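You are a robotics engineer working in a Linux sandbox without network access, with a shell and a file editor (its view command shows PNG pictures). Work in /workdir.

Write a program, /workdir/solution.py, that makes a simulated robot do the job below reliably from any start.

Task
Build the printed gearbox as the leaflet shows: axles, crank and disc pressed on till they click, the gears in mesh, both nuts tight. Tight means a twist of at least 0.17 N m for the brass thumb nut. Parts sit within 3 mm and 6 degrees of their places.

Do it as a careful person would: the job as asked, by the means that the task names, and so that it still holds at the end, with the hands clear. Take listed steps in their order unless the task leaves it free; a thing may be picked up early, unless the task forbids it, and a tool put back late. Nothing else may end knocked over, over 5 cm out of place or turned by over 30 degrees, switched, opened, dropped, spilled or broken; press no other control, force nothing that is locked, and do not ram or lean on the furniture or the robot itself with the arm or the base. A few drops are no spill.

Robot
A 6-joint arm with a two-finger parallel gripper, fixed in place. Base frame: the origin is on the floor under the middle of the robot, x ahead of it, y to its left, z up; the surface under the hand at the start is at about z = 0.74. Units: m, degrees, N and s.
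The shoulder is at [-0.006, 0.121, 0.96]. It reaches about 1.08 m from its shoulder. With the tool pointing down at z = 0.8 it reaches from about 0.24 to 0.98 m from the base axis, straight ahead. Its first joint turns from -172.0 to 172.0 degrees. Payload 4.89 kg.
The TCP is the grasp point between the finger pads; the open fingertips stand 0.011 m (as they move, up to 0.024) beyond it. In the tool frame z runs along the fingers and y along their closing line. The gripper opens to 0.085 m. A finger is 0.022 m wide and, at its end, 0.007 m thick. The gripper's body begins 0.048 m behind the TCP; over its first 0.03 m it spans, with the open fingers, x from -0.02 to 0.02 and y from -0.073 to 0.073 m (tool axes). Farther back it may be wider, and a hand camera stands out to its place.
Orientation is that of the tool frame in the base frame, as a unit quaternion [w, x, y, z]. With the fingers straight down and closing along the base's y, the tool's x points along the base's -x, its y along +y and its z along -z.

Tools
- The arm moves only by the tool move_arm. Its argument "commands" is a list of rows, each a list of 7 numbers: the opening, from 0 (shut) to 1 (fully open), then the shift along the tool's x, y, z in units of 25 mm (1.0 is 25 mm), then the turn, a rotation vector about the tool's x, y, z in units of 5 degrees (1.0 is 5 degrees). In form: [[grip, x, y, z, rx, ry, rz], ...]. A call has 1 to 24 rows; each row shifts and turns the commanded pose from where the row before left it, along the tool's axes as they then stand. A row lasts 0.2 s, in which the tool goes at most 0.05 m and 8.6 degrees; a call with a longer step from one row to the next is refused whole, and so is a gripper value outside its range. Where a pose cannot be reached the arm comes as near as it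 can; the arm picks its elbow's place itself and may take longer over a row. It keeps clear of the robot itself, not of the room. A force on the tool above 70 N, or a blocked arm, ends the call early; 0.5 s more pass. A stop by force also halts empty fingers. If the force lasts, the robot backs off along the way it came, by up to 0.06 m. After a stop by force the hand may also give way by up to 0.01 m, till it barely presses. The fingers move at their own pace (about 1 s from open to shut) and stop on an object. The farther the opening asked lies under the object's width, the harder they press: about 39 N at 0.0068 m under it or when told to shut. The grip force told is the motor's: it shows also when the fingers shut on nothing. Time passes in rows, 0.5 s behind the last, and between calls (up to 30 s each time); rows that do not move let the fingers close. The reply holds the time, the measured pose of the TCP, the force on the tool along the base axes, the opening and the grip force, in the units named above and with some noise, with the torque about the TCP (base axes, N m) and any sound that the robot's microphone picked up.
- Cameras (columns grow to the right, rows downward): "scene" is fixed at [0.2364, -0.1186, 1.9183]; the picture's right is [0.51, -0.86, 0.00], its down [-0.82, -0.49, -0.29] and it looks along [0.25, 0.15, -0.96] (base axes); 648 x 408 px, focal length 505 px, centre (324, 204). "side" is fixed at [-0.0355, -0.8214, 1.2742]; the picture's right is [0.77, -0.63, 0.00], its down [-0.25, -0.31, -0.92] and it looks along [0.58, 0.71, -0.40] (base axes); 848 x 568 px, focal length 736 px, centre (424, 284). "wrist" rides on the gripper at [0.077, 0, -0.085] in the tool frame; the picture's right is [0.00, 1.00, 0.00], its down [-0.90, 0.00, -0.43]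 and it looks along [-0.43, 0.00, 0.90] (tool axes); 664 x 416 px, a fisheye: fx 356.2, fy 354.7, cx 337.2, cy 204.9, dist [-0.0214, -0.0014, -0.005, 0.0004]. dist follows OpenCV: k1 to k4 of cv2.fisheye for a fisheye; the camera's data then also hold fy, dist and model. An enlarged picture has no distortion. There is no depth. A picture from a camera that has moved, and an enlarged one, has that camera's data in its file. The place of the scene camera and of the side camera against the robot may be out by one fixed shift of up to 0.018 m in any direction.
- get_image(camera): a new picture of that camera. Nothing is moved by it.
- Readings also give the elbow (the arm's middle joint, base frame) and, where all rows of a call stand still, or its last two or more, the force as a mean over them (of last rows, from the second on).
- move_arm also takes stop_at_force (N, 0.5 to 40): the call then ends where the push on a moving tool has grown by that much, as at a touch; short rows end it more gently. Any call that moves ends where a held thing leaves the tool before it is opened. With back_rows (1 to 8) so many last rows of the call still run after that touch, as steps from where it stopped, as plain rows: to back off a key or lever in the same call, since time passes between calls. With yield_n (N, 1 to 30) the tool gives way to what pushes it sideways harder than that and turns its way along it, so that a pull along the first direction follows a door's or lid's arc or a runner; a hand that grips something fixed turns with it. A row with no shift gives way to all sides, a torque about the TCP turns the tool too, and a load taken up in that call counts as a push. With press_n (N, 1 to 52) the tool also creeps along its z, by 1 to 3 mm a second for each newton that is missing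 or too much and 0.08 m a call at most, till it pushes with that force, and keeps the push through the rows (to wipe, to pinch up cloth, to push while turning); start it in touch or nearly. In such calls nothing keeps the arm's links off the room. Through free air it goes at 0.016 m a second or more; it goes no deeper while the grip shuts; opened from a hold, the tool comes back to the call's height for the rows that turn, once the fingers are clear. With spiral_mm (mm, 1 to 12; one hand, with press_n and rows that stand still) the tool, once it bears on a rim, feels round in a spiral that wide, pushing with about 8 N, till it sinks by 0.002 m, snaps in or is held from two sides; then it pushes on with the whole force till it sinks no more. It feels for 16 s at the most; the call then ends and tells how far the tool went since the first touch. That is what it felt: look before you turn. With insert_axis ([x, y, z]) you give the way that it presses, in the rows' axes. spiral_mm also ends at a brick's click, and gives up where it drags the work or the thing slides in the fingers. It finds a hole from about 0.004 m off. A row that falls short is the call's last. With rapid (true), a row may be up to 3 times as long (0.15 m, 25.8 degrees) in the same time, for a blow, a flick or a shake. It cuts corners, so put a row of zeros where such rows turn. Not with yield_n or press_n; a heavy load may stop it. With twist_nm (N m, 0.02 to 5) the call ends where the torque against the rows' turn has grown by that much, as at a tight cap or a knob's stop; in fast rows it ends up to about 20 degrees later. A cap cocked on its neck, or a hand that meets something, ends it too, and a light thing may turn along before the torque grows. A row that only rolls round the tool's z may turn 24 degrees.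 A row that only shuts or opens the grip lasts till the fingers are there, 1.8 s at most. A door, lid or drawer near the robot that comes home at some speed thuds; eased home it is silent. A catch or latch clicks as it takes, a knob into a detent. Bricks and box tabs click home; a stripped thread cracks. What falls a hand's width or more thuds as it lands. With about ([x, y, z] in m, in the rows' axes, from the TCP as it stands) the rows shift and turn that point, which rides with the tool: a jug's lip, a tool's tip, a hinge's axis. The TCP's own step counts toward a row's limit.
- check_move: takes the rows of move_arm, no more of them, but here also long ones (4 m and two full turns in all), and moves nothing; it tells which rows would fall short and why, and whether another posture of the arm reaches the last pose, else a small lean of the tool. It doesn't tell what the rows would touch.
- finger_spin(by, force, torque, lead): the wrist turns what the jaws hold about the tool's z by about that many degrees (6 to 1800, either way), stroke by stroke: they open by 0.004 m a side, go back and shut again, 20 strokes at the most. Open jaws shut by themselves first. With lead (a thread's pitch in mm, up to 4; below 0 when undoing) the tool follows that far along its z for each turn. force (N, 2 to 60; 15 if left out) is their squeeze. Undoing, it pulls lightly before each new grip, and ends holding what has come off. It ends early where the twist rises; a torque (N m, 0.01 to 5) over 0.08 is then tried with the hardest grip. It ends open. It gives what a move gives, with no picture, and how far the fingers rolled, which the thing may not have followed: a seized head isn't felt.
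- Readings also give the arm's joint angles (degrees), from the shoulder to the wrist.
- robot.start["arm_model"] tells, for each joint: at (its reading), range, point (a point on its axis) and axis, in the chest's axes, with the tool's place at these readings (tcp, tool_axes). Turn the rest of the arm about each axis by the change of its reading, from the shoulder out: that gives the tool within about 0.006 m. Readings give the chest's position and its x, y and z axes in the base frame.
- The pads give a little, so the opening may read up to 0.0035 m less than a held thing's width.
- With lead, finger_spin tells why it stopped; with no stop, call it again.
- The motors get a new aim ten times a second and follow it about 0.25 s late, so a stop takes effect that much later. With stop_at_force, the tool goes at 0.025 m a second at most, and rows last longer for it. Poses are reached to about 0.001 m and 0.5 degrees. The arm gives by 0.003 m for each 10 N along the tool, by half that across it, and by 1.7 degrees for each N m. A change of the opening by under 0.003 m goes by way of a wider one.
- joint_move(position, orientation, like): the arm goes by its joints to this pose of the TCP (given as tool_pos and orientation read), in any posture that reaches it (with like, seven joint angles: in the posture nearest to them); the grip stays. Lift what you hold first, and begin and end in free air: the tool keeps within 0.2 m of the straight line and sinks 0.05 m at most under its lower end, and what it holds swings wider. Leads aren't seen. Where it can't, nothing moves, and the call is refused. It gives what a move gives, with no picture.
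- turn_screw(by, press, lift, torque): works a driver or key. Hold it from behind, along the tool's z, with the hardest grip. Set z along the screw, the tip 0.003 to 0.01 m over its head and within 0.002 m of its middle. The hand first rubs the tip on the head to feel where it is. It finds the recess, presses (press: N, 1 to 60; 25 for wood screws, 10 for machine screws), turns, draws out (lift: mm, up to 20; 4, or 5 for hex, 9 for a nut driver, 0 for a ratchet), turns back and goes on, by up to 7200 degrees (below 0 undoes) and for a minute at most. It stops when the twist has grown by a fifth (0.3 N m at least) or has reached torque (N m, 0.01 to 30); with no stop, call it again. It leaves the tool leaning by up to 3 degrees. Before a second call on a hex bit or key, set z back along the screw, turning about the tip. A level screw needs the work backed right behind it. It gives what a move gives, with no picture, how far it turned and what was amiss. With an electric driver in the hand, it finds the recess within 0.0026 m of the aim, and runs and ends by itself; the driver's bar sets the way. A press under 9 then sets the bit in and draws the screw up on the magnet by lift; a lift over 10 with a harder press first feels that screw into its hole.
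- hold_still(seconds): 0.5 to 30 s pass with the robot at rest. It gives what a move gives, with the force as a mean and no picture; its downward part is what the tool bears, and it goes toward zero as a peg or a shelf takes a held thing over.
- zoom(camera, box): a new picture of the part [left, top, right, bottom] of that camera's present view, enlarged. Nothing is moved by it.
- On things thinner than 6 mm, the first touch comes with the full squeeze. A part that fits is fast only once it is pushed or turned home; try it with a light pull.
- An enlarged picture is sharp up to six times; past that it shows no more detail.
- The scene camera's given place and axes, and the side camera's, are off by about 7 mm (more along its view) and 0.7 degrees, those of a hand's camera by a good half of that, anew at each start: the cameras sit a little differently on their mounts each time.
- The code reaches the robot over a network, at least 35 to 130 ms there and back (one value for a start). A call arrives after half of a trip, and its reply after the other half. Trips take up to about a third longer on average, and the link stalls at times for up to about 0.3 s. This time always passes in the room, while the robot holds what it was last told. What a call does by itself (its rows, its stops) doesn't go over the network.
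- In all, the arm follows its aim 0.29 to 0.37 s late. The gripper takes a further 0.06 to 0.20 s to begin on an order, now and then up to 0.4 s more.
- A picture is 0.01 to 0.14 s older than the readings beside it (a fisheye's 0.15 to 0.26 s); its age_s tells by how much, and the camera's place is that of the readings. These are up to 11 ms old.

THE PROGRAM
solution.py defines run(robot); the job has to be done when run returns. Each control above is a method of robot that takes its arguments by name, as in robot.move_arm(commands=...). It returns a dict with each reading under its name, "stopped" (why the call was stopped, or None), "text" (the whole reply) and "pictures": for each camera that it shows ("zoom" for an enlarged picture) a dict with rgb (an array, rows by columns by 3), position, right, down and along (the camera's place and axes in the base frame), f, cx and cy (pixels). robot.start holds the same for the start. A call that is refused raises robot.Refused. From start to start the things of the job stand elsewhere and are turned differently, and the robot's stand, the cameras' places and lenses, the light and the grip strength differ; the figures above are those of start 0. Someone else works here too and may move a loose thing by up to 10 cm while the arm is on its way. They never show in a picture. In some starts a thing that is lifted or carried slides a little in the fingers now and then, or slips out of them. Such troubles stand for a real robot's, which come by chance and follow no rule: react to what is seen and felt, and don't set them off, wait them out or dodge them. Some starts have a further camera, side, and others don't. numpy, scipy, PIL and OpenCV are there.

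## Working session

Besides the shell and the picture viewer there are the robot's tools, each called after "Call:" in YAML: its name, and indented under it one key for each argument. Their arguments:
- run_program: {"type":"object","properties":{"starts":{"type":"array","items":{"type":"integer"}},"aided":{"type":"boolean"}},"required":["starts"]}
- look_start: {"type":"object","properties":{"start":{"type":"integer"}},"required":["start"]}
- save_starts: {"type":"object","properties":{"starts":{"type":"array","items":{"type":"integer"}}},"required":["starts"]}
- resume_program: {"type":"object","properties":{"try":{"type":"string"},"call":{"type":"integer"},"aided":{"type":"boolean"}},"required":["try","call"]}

Start 0 reads:
time: 0.0
tool_pos: [0.3632, 0.3161, 1.0438]
orientation: [0.0, 0.0, 1.0, 0.0]
ft_force: [0.2, -0.2, 0.3]
moment: [-0.02, -0.01, 0.02]
finger_gap: 0.0851
finger_force: 0.1
joint angles: [28.4, -8.5, 0.0, 112.5, 104.0, 90.0, 28.4]
elbow: [0.0007, -0.0224, 1.3777]
chest position: [0.0, 0.0, 0.9601]
chest axes: [[1.0, 0.0, 0.0], [0.0, 1.0, 0.0], [0.0, 0.0, 1.0]]
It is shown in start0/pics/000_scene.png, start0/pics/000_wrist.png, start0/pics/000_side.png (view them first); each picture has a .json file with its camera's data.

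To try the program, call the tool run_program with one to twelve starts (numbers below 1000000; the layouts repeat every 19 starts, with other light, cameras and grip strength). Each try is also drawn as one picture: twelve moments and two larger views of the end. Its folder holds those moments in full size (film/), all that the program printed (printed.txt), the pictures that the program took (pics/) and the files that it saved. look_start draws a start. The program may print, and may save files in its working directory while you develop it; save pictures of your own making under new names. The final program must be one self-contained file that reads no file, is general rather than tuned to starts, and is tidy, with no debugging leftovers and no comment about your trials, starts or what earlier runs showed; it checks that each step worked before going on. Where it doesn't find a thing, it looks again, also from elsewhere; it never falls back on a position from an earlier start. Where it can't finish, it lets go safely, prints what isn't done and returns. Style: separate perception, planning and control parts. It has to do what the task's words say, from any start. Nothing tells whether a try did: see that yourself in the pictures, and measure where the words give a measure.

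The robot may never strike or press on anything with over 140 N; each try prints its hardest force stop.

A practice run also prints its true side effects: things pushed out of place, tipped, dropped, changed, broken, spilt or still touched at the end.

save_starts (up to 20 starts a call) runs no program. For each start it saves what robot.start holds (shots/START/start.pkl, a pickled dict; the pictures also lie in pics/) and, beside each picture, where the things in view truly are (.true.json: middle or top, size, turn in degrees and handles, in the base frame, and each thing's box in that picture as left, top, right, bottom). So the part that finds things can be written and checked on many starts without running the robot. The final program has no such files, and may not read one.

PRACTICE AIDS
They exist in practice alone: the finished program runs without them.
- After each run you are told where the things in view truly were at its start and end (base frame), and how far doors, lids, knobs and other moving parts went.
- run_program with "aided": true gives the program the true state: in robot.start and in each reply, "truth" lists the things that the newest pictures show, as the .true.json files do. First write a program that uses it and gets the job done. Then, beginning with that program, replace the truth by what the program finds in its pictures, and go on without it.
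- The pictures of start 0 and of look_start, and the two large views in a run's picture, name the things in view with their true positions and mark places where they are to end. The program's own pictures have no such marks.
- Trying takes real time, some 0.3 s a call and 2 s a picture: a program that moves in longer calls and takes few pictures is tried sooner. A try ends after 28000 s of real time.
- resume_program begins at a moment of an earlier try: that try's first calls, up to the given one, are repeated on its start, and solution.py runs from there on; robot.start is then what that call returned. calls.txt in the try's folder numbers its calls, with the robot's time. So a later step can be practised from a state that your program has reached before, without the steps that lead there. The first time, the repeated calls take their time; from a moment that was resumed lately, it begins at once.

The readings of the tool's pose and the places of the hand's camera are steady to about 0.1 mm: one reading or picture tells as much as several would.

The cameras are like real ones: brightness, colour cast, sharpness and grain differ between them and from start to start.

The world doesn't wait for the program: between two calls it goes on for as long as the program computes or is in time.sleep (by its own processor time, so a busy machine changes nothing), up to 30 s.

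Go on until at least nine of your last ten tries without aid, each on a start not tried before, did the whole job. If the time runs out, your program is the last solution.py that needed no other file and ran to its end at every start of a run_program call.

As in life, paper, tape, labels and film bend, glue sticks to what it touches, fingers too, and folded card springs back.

```bash
cd /workdir && ls -laR . | head -50 && cat start0/pics/*.json && nproc && free -g && python3 -c "import cv2, scipy, numpy; print(cv2.__version__, scipy.__version__, numpy.__version__)"; python3 --version; pip list 2>/dev/null
```

```text
.:
total 16
drwxr-xr-x  4 agent agent 4096 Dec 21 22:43 .
drwxr-xr-x 22 root  root  4096 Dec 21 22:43 ..
drwxr-xr-x  2 agent agent 4096 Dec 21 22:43 pics
drwxr-xr-x  3 agent agent 4096 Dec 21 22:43 start0

./pics:
total 8
drwxr-xr-x 2 agent agent 4096 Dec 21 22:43 .
drwxr-xr-x 4 agent agent 4096 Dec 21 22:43 ..

./start0:
total 12
drwxr-xr-x 3 agent agent 4096 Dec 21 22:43 .
drwxr-xr-x 4 agent agent 4096 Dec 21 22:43 ..
drwxr-xr-x 2 agent agent 4096 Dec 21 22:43 pics

./start0/pics:
total 1384
drwxr-xr-x 2 agent agent   4096 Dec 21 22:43 .
drwxr-xr-x 3 agent agent   4096 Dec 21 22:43 ..
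-rw-r--r-- 1 agent agent    199 Jan  1  1970 000_scene.json
-rw-r--r-- 1 agent agent 390602 Jan  1  1970 000_scene.png
-rw-r--r-- 1 agent agent    198 Jan  1  1970 000_side.json
-rw-r--r-- 1 agent agent 645067 Jan  1  1970 000_side.png
-rw-r--r-- 1 agent agent    272 Jan  1  1970 000_wrist.json
-rw-r--r-- 1 agent agent 353649 Jan  1  1970 000_wrist.png
{"position": [0.2364, -0.1186, 1.9183], "right": [0.5113, -0.8594, 0.0], "down": [-0.8217, -0.4889, -0.2927], "along": [0.2516, 0.1497, -0.9562], "f": 504.6, "cx": 324.0, "cy": 204.0, "age_s": 0.095}{"position": [-0.0355, -0.8214, 1.2742], "right": [0.7726, -0.6349, 0.0], "down": [-0.2523, -0.307, -0.9177], "along": [0.5826, 0.709, -0.3974], "f": 736.1, "cx": 424.0, "cy": 284.0, "age_s": 0.091}{"position": [0.2861, 0.3169, 1.1274], "right": [0.001, 1.0, -0.0007], "down": [0.9026, -0.0007, 0.4305], "along": [0.4305, -0.001, -0.9026], "f": 356.2, "cx": 337.2, "cy": 204.9, "fy": 354.7, "dist": [-0.0214, -0.0014, -0.005, 0.0004], "model": "fisheye", "age_s": 0.203}2
               total        used        free      shared  buff/cache   available
Mem:               3           0           3           0           0           3
Swap:              0           0           0
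4.12.0 1.16.1 2.3.5
Python 3.13.15
```

View /workdir/start0/pics/000_scene.png

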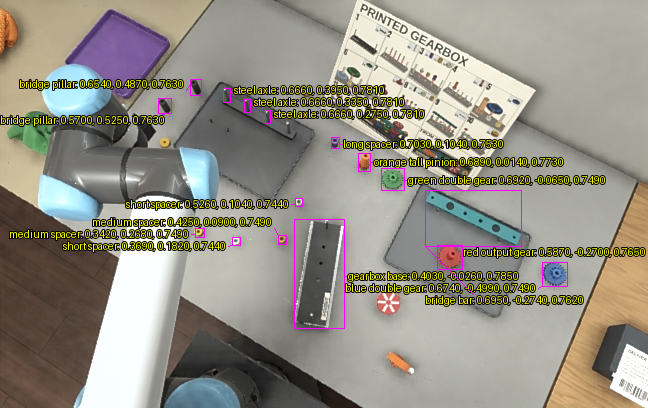

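View /workdir/start0/pics/000_wrist.png

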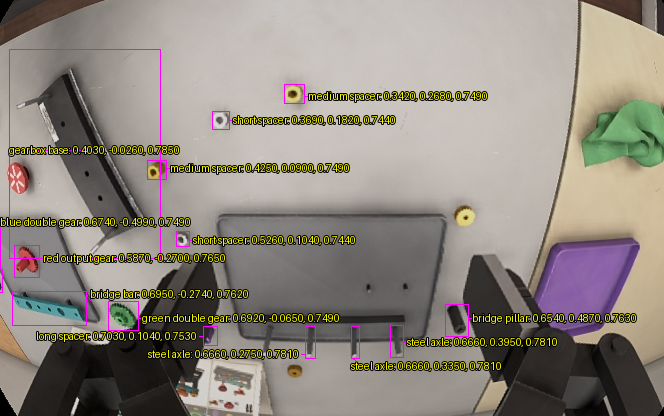

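View /workdir/start0/pics/000_side.png

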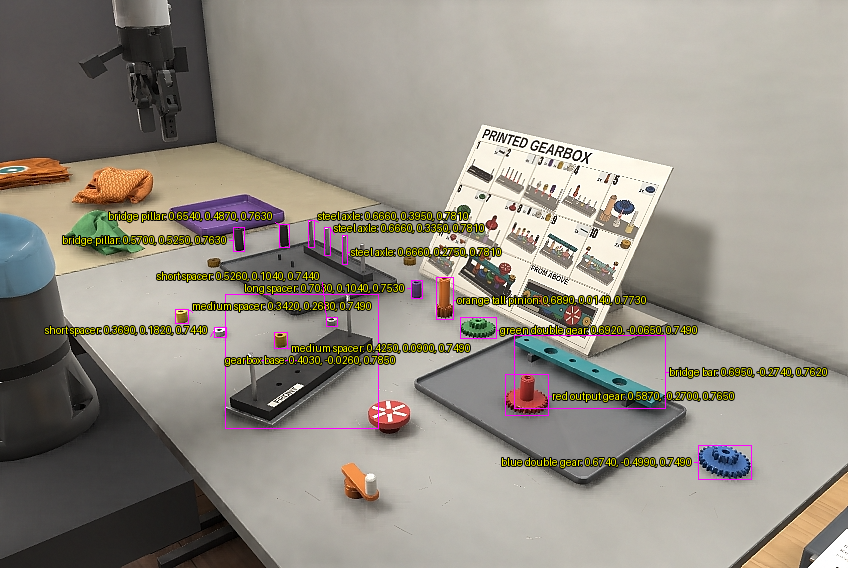

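Call:
save_starts:
  starts: [0,1,2,3,4,5,6,7,8,9,10,11,12,13,14,15,16,17,18]

```text
shots/0: start.pkl, pics/000_scene.true.json, pics/000_wrist.true.json, pics/000_side.true.json
shots/1: start.pkl, pics/000_scene.true.json, pics/000_wrist.true.json, pics/000_side.true.json
shots/2: start.pkl, pics/000_scene.true.json, pics/000_wrist.true.json, pics/000_side.true.json
shots/3: start.pkl, pics/000_scene.true.json, pics/000_wrist.true.json, pics/000_side.true.json
shots/4: start.pkl, pics/000_scene.true.json, pics/000_wrist.true.json, pics/000_side.true.json
shots/5: start.pkl, pics/000_scene.true.json, pics/000_wrist.true.json, pics/000_side.true.json
shots/6: start.pkl, pics/000_scene.true.json, pics/000_wrist.true.json, pics/000_side.true.json
shots/7: start.pkl, pics/000_scene.true.json, pics/000_wrist.true.json, pics/000_side.true.json
shots/8: start.pkl, pics/000_scene.true.json, pics/000_wrist.true.json, pics/000_side.true.json
shots/9: start.pkl, pics/000_scene.true.json, pics/000_wrist.true.json, pics/000_side.true.json
shots/10: start.pkl, pics/000_scene.true.json, pics/000_wrist.true.json, pics/000_side.true.json
shots/11: start.pkl, pics/000_scene.true.json, pics/000_wrist.true.json, pics/000_side.true.json
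shots/12: start.pkl, pics/000_scene.true.json, pics/000_wrist.true.json, pics/000_side.true.json
shots/13: start.pkl, pics/000_scene.true.json, pics/000_wrist.true.json, pics/000_side.true.json
shots/14: start.pkl, pics/000_scene.true.json, pics/000_wrist.true.json, pics/000_side.true.json
shots/15: start.pkl, pics/000_scene.true.json, pics/000_wrist.true.json, pics/000_side.true.json
shots/16: start.pkl, pics/000_scene.true.json, pics/000_wrist.true.json, pics/000_side.true.json
shots/17: start.pkl, pics/000_scene.true.json, pics/000_wrist.true.json, pics/000_side.true.json
shots/18: start.pkl, pics/000_scene.true.json, pics/000_wrist.true.json, pics/000_side.true.json
```

```bash
cd /workdir && cat > solution.py <<'EOF'
import pickle
def run(robot):
    print(robot.start.keys())
    print(robot.start['text'])
    print(robot.start.get('truth'))
    print(robot.start['arm_model'])
    print([m for m in dir(robot) if not m.startswith('_')])
    r = robot.zoom(camera='side', box=[410,115,690,365])
    print(r['text'])
    for b in ([460,130,570,220],[540,150,680,240],[440,180,560,270],[520,200,660,290],[420,230,540,320],[510,255,640,355]):
        r = robot.zoom(camera='side', box=b)
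    r = robot.zoom(camera='scene', box=[320,0,540,200])
    r = robot.zoom(camera='side', box=[210,280,400,430])
    r = robot.zoom(camera='side', box=[320,380,440,520])
    r = robot.zoom(camera='side', box=[260,210,400,300])
    r = robot.zoom(camera='side', box=[490,320,690,430])
    r = robot.zoom(camera='side', box=[390,250,510,350])
    r = robot.zoom(camera='side', box=[680,420,770,490])
    print({k:(v if k!='rgb' else v.shape) for k,v in r['pictures']['zoom'].items()})
EOF
```

```text
(no output)
```

Call:
run_program:
  starts: [0]
  aided: true

```text
start 0: the program ran to its end; ended at 2 s after 14 calls; force stops 0; side effects: none; picture: runs/002_start0/film.png
truly, at the start (base frame, m): gearbox base middle [0.403, -0.026, 0.785], turned 21.0 degrees; short spacer middle [0.369, 0.182, 0.744], turned 33.0 degrees; medium spacer middle [0.342, 0.268, 0.749], turned -43.0 degrees; long spacer middle [0.703, 0.104, 0.753], turned 81.0 degrees; medium spacer middle [0.425, 0.09, 0.749], turned 151.0 degrees; short spacer middle [0.526, 0.104, 0.744], turned -123.0 degrees; orange tall pinion middle [0.689, 0.014, 0.773], turned 88.0 degrees; blue double gear middle [0.674, -0.499, 0.749], turned 120.0 degrees; green double gear middle [0.692, -0.065, 0.749], turned -59.0 degrees; red output gear middle [0.587, -0.27, 0.765], turned -106.0 degrees; bridge bar middle [0.695, -0.274, 0.762], turned -88.0 degrees; bridge pillar middle [0.654, 0.487, 0.763], turned 56.0 degrees; bridge pillar middle [0.57, 0.525, 0.763], turned -86.0 degrees; steel axle middle [0.666, 0.395, 0.781], turned -90.0 degrees; steel axle middle [0.666, 0.335, 0.781], turned -90.0 degrees; steel axle middle [0.666, 0.275, 0.781], turned -90.0 degrees
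truly, at the end (base frame, m): gearbox base middle [0.403, -0.026, 0.785], turned 21.0 degrees; short spacer middle [0.369, 0.182, 0.744], turned 33.0 degrees; medium spacer middle [0.342, 0.268, 0.749], turned -43.0 degrees; long spacer middle [0.703, 0.104, 0.753], turned 81.0 degrees; medium spacer middle [0.425, 0.09, 0.749], turned 151.0 degrees; short spacer middle [0.526, 0.104, 0.744], turned -123.0 degrees; orange tall pinion middle [0.689, 0.014, 0.773], turned 88.0 degrees; blue double gear middle [0.674, -0.499, 0.749], turned 120.0 degrees; green double gear middle [0.692, -0.065, 0.749], turned -59.0 degrees; red output gear middle [0.587, -0.27, 0.765], turned -106.0 degrees; bridge bar middle [0.695, -0.274, 0.762], turned -88.0 degrees; bridge pillar middle [0.654, 0.487, 0.763], turned 56.0 degrees; bridge pillar middle [0.57, 0.525, 0.763], turned -86.0 degrees; steel axle middle [0.666, 0.395, 0.781], turned -90.0 degrees; steel axle middle [0.666, 0.335, 0.781], turned -90.0 degrees; steel axle middle [0.666, 0.275, 0.781], turned -90.0 degrees
oot_top_z': [0.74, 0.749]}, {'name': 'orange tall pinion', 'centre': [0.689, 0.014, 0.773], 'size': [0.028, 0.028, 0.066], 'yaw': 88.0, 'tilt': 0, 'foot_top_z': [0.74, 0.806]}, {'name': 'blue double gear', 'centre': [0.674, -0.499, 0.749], 'size': [0.056, 0.056, 0.018], 'yaw': 120.0, 'tilt': 0, 'foot_top_z': [0.74, 0.758]}, {'name': 'green double gear', 'centre': [0.692, -0.065, 0.749], 'size': [0.056, 0.056, 0.018], 'yaw': -59.0, 'tilt': 0, 'foot_top_z': [0.74, 0.758]}, {'name': 'red output gear', 'centre': [0.587, -0.27, 0.765], 'size': [0.056, 0.056, 0.039], 'yaw': -106.0, 'tilt': 0, 'foot_top_z': [0.746, 0.785]}, {'name': 'bridge bar', 'centre': [0.695, -0.274, 0.762], 'size': [0.232, 0.03, 0.008], 'yaw':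 -88.0, 'tilt': 0, 'foot_top_z': [0.758, 0.766]}, {'name': 'bridge pillar', 'centre': [0.654, 0.487, 0.763], 'size': [0.018, 0.017, 0.046], 'yaw': 56.0, 'tilt': 0, 'foot_top_z': [0.74, 0.786]}, {'name': 'bridge pillar', 'centre': [0.57, 0.525, 0.763], 'size': [0.018, 0.017, 0.046], 'yaw': -86.0, 'tilt': 0, 'foot_top_z': [0.74, 0.786]}, {'name': 'steel axle', 'centre': [0.666, 0.395, 0.781], 'size': [0.008, 0.008, 0.07], 'yaw': -90.0, 'tilt': 0, 'foot_top_z': [0.746, 0.816]}, {'name': 'steel axle', 'centre': [0.666, 0.335, 0.781], 'size': [0.008, 0.008, 0.07], 'yaw': -90.0, 'tilt': 0, 'foot_top_z': [0.746, 0.816]}, {'name': 'steel axle', 'centre': [0.666, 0.275, 0.781], 'size': [0.008, 0.008, 0.07], 'yaw': -90.0, 'tilt': 0, 'foot_top_z': [0.746, 0.816]}]
{'at': [28.36, -8.54, 0.0, 112.5, 103.96, 90.0, 28.36], 'range': [[-170.0, 170.0], [-95.0, 112.0], [0.0, 0.0], [2.0, 164.0], [-66.0, 273.0], [-170.0, 170.0], [-175.0, 175.0]], 'point': [[0.06, 0.0, 0.0], [-0.0056, 0.1214, 0.0], [-0.0056, 0.1214, 0.0], [0.0011, -0.0238, 0.4203], [0.3359, 0.1569, 0.3257], [0.2755, 0.2686, 0.3257], [0.3635, 0.3162, 0.2257]], 'axis': [[0.0, 0.0, 1.0], [-0.4751, 0.8799, 0.0], [0.0, 0.0, 0.0], [-0.4751, 0.8799, 0.0], [0.4751, -0.8799, 0.0], [-0.8799, -0.4751, 0.0], [0.0, 0.0, -1.0]], 'slides': [False, False, False, False, False, False, False], 'tcp': [0.3635, 0.3162, 0.0837], 'tool_axes': [[-1.0, -0.0001, 0.0], [-0.0001, 1.0, 0.0], [0.0, 0.0, -1.0]]}
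['Refused', 'start']
2.27 times; it has an f, cx and cy of its own
{'position': array([-0.0355, -0.8214,  1.2742]), 'right': array([ 0.7726, -0.6349,  0.    ]), 'down': array([-0.2523, -0.307 , -0.9177]), 'along': array([ 0.5826,  0.709 , -0.3974]), 'f': 5972.6, 'cx': -2018.4, 'cy': -1103.5, 'age_s': 0.062, 'rgb': (568, 848, 3)}
```

```bash
cd /workdir && ls -R runs/ | head -80; cut -c1-3000 runs/002_start0/printed.txt; cat shots/0/pics/000_side.true.json
```

```text
runs/:
002_start0

runs/002_start0:
calls.txt
film
film.png
pics
printed.txt
solution.py

runs/002_start0/film:
00_0s.png
01_0s.png
02_0s.png
03_0s.png
04_0s.png
05_0s.png
06_2s.png
07_2s.png
08_2s.png
09_2s.png
10_2s.png
11_2s.png

runs/002_start0/pics:
000_scene.json
000_scene.png
000_side.json
000_side.png
000_wrist.json
000_wrist.png
001_zoom.json
001_zoom.png
002_zoom.json
002_zoom.png
003_zoom.json
003_zoom.png
004_zoom.json
004_zoom.png
005_zoom.json
005_zoom.png
006_zoom.json
006_zoom.png
007_zoom.json
007_zoom.png
008_zoom.json
008_zoom.png
009_zoom.json
009_zoom.png
010_zoom.json
010_zoom.png
011_zoom.json
011_zoom.png
012_zoom.json
012_zoom.png
013_zoom.json
013_zoom.png
014_zoom.json
014_zoom.png
dict_keys(['stopped', 'text', 'time', 'tool_pos', 'orientation', 'ft_force', 'moment', 'finger_gap', 'finger_force', 'joint angles', 'elbow', 'chest position', 'chest axes', 'truth', 'pictures', 'arm_model'])
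time: 0.0
tool_pos: [0.3632, 0.3161, 1.0438]
orientation: [0.0, 0.0, 1.0, 0.0]
ft_force: [0.2, -0.2, 0.3]
moment: [-0.02, -0.01, 0.02]
finger_gap: 0.0851
finger_force: 0.1
joint angles: [28.4, -8.5, 0.0, 112.5, 104.0, 90.0, 28.4]
elbow: [0.0007, -0.0224, 1.3777]
chest position: [0.0, 0.0, 0.9601]
chest axes: [[1.0, 0.0, 0.0], [0.0, 1.0, 0.0], [0.0, 0.0, 1.0]]
[{'name': 'gearbox base', 'centre': [0.403, -0.026, 0.785], 'size': [0.24, 0.08, 0.09], 'yaw': 21.0, 'tilt': 0, 'foot_top_z': [0.74, 0.83]}, {'name': 'short spacer', 'centre': [0.369, 0.182, 0.744], 'size': [0.018, 0.017, 0.009], 'yaw': 33.0, 'tilt': 0, 'foot_top_z': [0.74, 0.749]}, {'name': 'medium spacer', 'centre': [0.342, 0.268, 0.749], 'size': [0.018, 0.017, 0.018], 'yaw': -43.0, 'tilt': 0, 'foot_top_z': [0.74, 0.758]}, {'name': 'long spacer', 'centre': [0.703, 0.104, 0.753], 'size': [0.018, 0.017, 0.027], 'yaw': 81.0, 'tilt': 0, 'foot_top_z': [0.74, 0.767]}, {'name': 'medium spacer', 'centre': [0.425, 0.09, 0.749], 'size': [0.018, 0.017, 0.018], 'yaw': 151.0, 'tilt': 0, 'foot_top_z': [0.74, 0.758]}, {'name': 'short spacer', 'centre': [0.526, 0.104, 0.744], 'size': [0.018, 0.017, 0.009], 'yaw': -123.0, 'tilt': 0, 'foot_top_z': [0.74, 0.749]}, {'name': 'orange tall pinion', 'centre': [0.689, 0.014, 0.773], 'size': [0.028, 0.028, 0.066], 'yaw': 88.0, 'tilt': 0, 'foot_top_z': [0.74, 0.806]}, {'name': 'blue double gear', 'centre': [0.674, -0.499, 0.749], 'size': [0.056, 0.056, 0.018], 'yaw': 120.0, 'tilt': 0, 'foot_top_z': [0.74, 0.758]}, {'name': 'green double gear', 'centre': [0.692, -0.065, 0.749], 'size': [0.056, 0.056, 0.018], 'yaw': -59.0, 'tilt': 0, 'foot_top_z': [0.74, 0.758]}, {'name': 'red output gear', 'centre': [0.587, -0.27, 0.765], 'size': [0.056, 0.056, 0.039], 'yaw': -106.0, 'tilt': 0, 'foot_top_z':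 [0.746, 0.785]}, {'name': 'bridge bar', 'centre': [0.695, -0.274, 0.762], 'size': [0.232, 0.03, 0.008], 'yaw': -88.0, 'tilt': 0, 'foot_top_z': [0.758, 0.766]}, {'name': 'bridge pillar', 'centre': [0.654, 0.487, 0.763], 'size': [0.018, 0.017, 0.046], 'yaw': 56.0, 'tilt': 0, 'foot_top_z': [0.74, 0.786]}, {'name': 'bridge pillar', 'centre': [0.57, 0.525, 0.763], 'size': [0.018, 0.017, 0.046], 'yaw': -86.0, 'tilt': 0, 'foot_top_z': [0.74, 0.786]}, {'name': 'steel axle', 'centre': [0.666, 0.395, 0.781], 'size': [0.008, 0.008, 0.07], 'yaw': -90.0, 'tilt': 0, 'foot_top_z': [0.746, 0.816]}, {'name': 'steel axle', 'centre': [0.666, 0.335, 0.781], 'size': [0.008, 0.008, 0.07], 'yaw': -90.0, 'tilt': 0, 'foot_top_z': [0.746, 0.816]}, {'name': 'steel axle', 'centre': [0.666, 0.275, 0.781], 'size': [0.008, 0.008, 0.07], 'yaw': -90.0, 'tilt': 0, 'foot_top_z': [0.746, 0.816]}]
{'at': [28.36, -8.54, 0.0, 112.5, 103.96, 90.0, 28.36], 'range': [[-170.0, 170.0], [-95.0, 112.0], [0.0, 0.0], [2.0, 164.0], [-66.0, 273.0], [-170.0, 170.0], [-175.0, 175.0]], 'point': [[0.06, 0.0, 0.0], [-0.0056, 0.1214, 0.0], [-0.0056, 0.1214, 0.0], [0.0011, -0.0238, 0.4203], [0.3359, 0.1569, 0.3257], [0.2755, 0.2686, 0.3257], [0.3635, 0.3162, 0.2257]], 'axis': [[0.0, 0.0, 1.0], [-0.4751, 0.8799, 0.0], [0.0, 0.0, 0.0], [-0.4751, 0.8799, 0.0], [0.4751, -0.8799, 0.0], [-0.8799, -0.4751, 0.0], [0.0, 0.0, -1.0]], 'slides': [False, False, False, False, False, False, False], 'tcp': [0.3635, 0.3162, 0.0837], 'tool_axes': [[-1.0, -0.0001, 0.0], [-0.0001, 1.0, 0.0], [0.0, 0.0, -1.0]]}
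['Refused', 'start']
2.27 times; it has an f, cx and cy of its own
{'position': array([-0.0355, -0.8214,  1.2742]), 'right': array([ 0.7726, -0.6349,  0.    ]), 'down': array([-0.2523, -0.307 , -0.9177]), 'along': array([ 0.5826,  0.709 , -0.3974]), 'f': 5972.6, 'cx': -2018.4, 'cy': -1103.5, 'age_s': 0.062, 'rgb': (568, 848, 3)}
{"time_s": 0.0, "things": [{"name": "gearbox base", "centre": [0.403, -0.026, 0.785], "size": [0.24, 0.08, 0.09], "yaw": 21.0, "tilt": 0, "foot_top_z": [0.74, 0.83], "box": [225, 294, 378, 428]}, {"name": "short spacer", "centre": [0.369, 0.182, 0.744], "size": [0.018, 0.017, 0.009], "yaw": 33.0, "tilt": 0, "foot_top_z": [0.74, 0.749], "box": [214, 327, 226, 337]}, {"name": "medium spacer", "centre": [0.342, 0.268, 0.749], "size": [0.018, 0.017, 0.018], "yaw": -43.0, "tilt": 0, "foot_top_z": [0.74, 0.758], "box": [175, 309, 188, 323]}, {"name": "long spacer", "centre": [0.703, 0.104, 0.753], "size": [0.018, 0.017, 0.027], "yaw": 81.0, "tilt": 0, "foot_top_z": [0.74, 0.767], "box": [411, 280, 422, 298]}, {"name": "medium spacer", "centre": [0.425, 0.09, 0.749], "size": [0.018, 0.017, 0.018], "yaw": 151.0, "tilt": 0, "foot_top_z": [0.74, 0.758], "box": [274, 332, 287, 348]}, {"name": "short spacer", "centre": [0.526, 0.104, 0.744], "size": [0.018, 0.017, 0.009], "yaw": -123.0, "tilt": 0, "foot_top_z": [0.74, 0.749], "box": [326, 317, 337, 326]}, {"name": "orange tall pinion", "centre": [0.689, 0.014, 0.773], "size": [0.028, 0.028, 0.066], "yaw": 88.0, "tilt": 0, "foot_top_z": [0.74, 0.806], "box": [436, 277, 453, 319]}, {"name": "blue double gear", "centre": [0.674, -0.499, 0.749], "size": [0.056, 0.056, 0.018], "yaw": 120.0, "tilt": 0, "foot_top_z": [0.74, 0.758], "box": [698, 445, 751, 479]}, {"name": "green double gear", "centre": [0.692, -0.065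, 0.749], "size": [0.056, 0.056, 0.018], "yaw": -59.0, "tilt": 0, "foot_top_z": [0.74, 0.758], "box": [460, 317, 496, 338]}, {"name": "red output gear", "centre": [0.587, -0.27, 0.765], "size": [0.056, 0.056, 0.039], "yaw": -106.0, "tilt": 0, "foot_top_z": [0.746, 0.785], "box": [505, 374, 548, 415]}, {"name": "bridge bar", "centre": [0.695, -0.274, 0.762], "size": [0.232, 0.03, 0.008], "yaw": -88.0, "tilt": 0, "foot_top_z": [0.758, 0.766], "box": [514, 335, 665, 408]}, {"name": "bridge pillar", "centre": [0.654, 0.487, 0.763], "size": [0.018, 0.017, 0.046], "yaw": 56.0, "tilt": 0, "foot_top_z": [0.74, 0.786], "box": [279, 224, 289, 247]}, {"name": "bridge pillar", "centre": [0.57, 0.525, 0.763], "size": [0.018, 0.017, 0.046], "yaw": -86.0, "tilt": 0, "foot_top_z": [0.74, 0.786], "box": [233, 227, 244, 251]}, {"name": "steel axle", "centre": [0.666, 0.395, 0.781], "size": [0.008, 0.008, 0.07], "yaw": -90.0, "tilt": 0, "foot_top_z": [0.746, 0.816], "box": [308, 220, 314, 247]}, {"name": "steel axle", "centre": [0.666, 0.335, 0.781], "size": [0.008, 0.008, 0.07], "yaw": -90.0, "tilt": 0, "foot_top_z": [0.746, 0.816], "box": [324, 227, 330, 255]}, {"name": "steel axle", "centre": [0.666, 0.275, 0.781], "size": [0.008, 0.008, 0.07], "yaw": -90.0, "tilt": 0, "foot_top_z": [0.746, 0.816], "box": [342, 235, 347, 264]}]}
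```

View /workdir/runs/002_start0/pics/001_zoom.png

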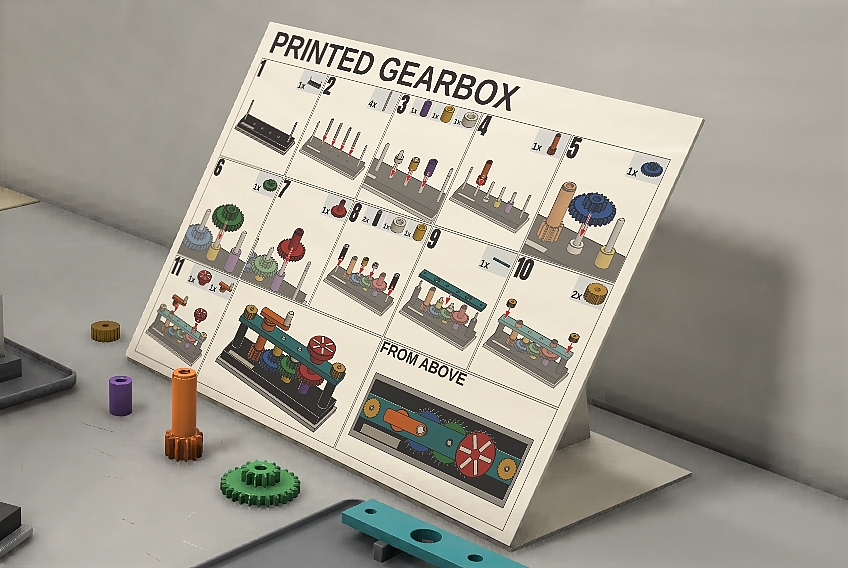

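View /workdir/runs/002_start0/pics/002_zoom.png

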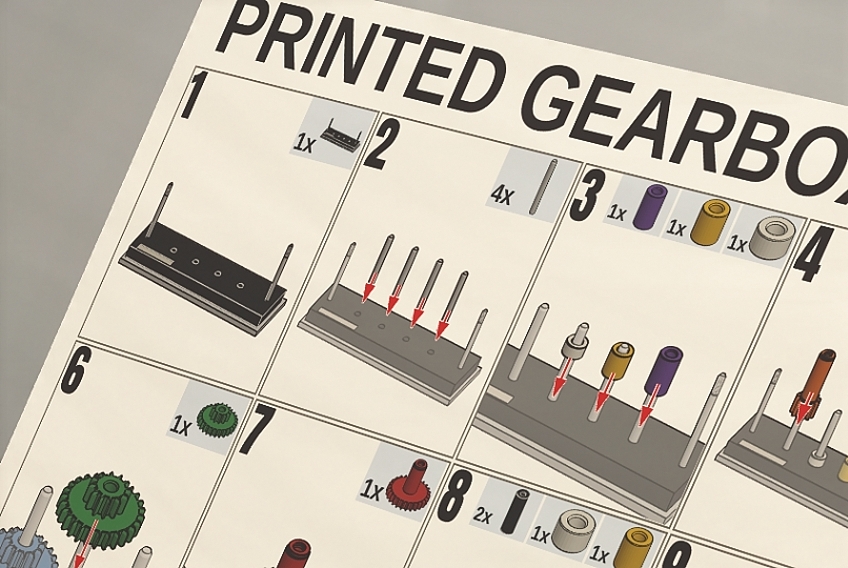

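View /workdir/runs/002_start0/pics/003_zoom.png

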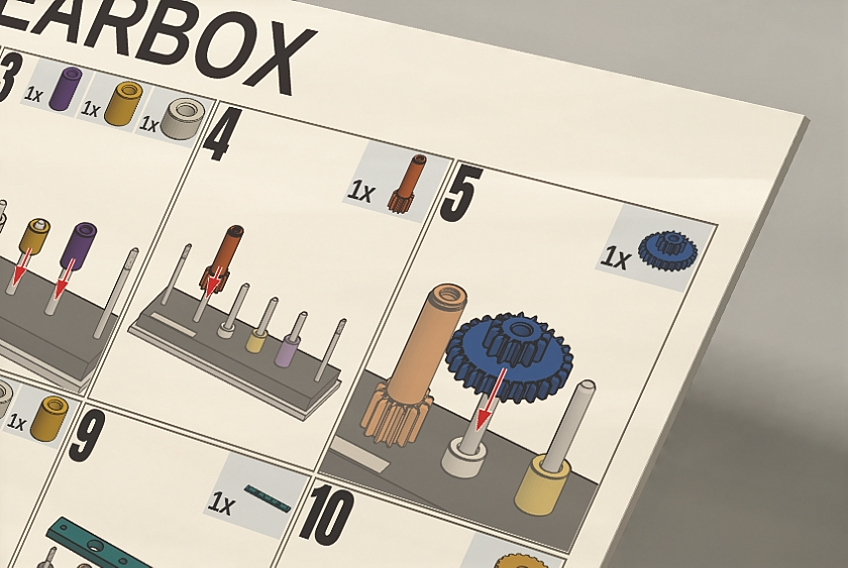

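View /workdir/runs/002_start0/pics/007_zoom.png

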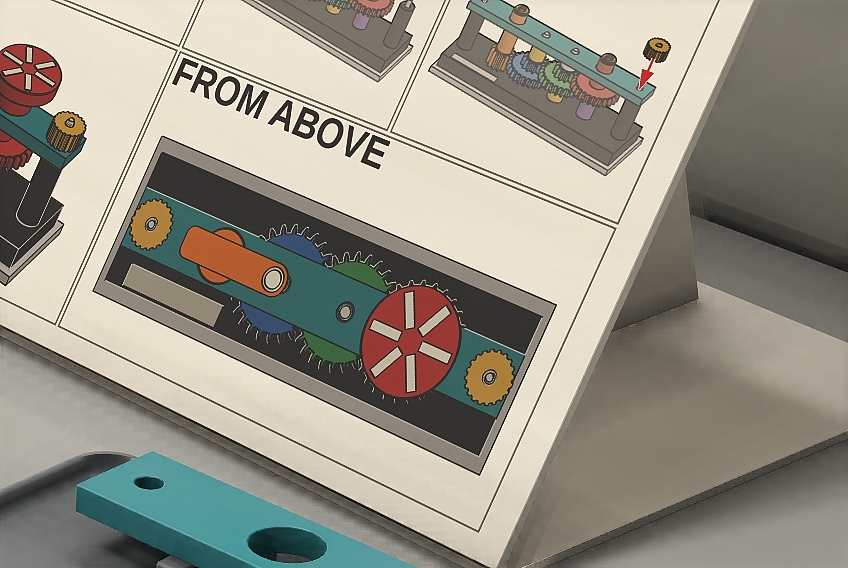

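View /workdir/runs/002_start0/pics/004_zoom.png

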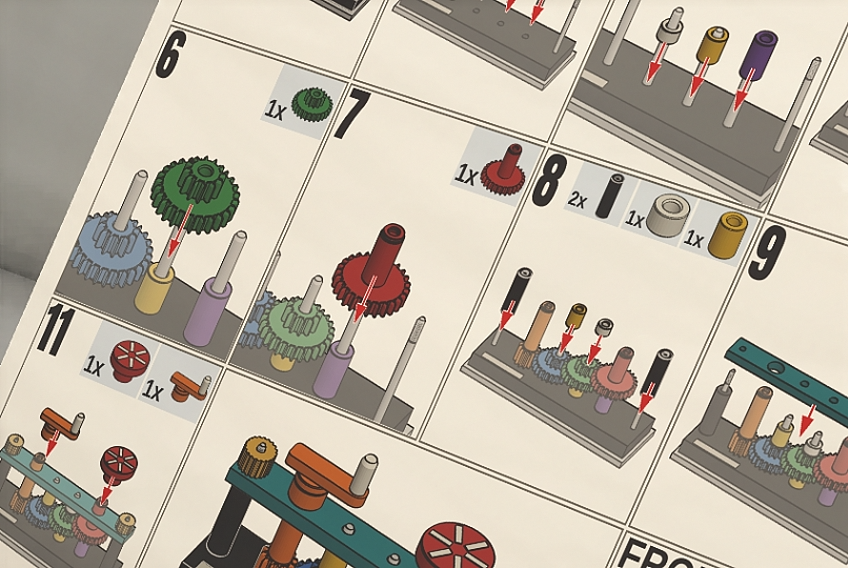

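View /workdir/runs/002_start0/pics/005_zoom.png

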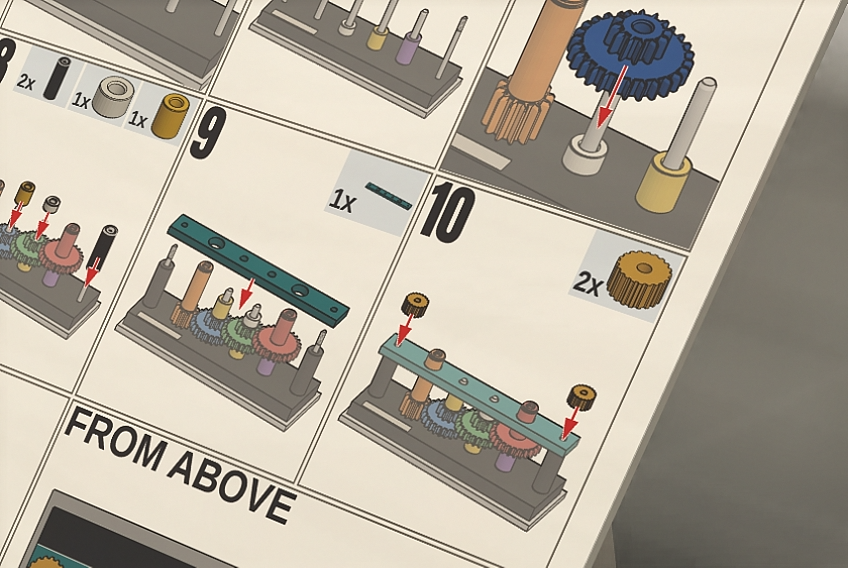

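View /workdir/runs/002_start0/pics/006_zoom.png

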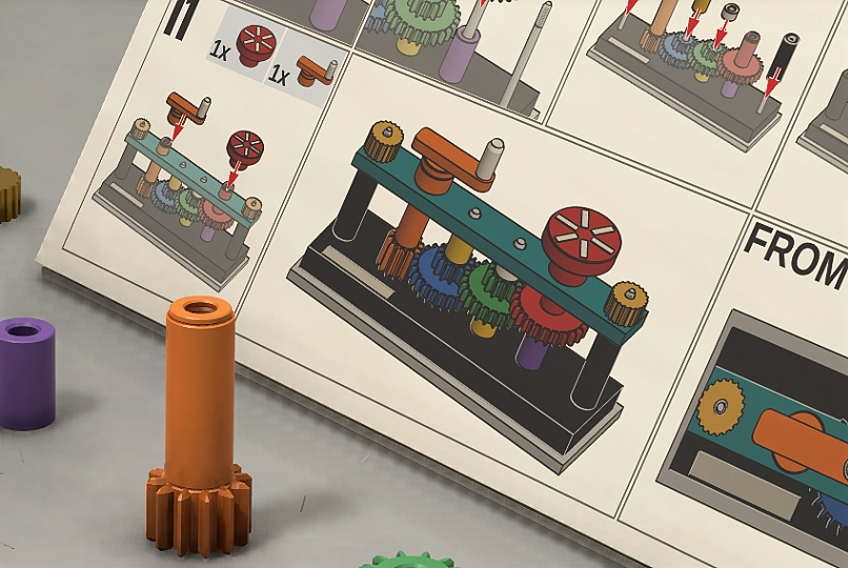

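```bash
cd /workdir && mkdir -p v && cat > mont.py <<'EOF'
import sys, cv2, numpy as np
def mont(files, out, cols=2, w=None):
    ims=[cv2.imread(f) if isinstance(f,str) else f for f in files]
    if w is None: w=ims[0].shape[1]
    ims=[cv2.resize(i,(w,int(i.shape[0]*w/i.shape[1])),interpolation=cv2.INTER_AREA) for i in ims]
    h=max(i.shape[0] for i in ims)
    rows=(len(ims)+cols-1)//cols
    M=np.zeros((rows*h,cols*w,3),np.uint8)
    for k,i in enumerate(ims):
        M[(k//cols)*h:(k//cols)*h+i.shape[0],(k%cols)*w:(k%cols+1)*w]=i
    cv2.imwrite(out,M)
if __name__=='__main__':
    mont(sys.argv[4:],sys.argv[1],int(sys.argv[2]),int(sys.argv[3]))
EOF
python3 mont.py v/a.png 2 800 runs/002_start0/pics/0{09,10,11,12,13,14}_zoom.png
```

```text
(no output)
```

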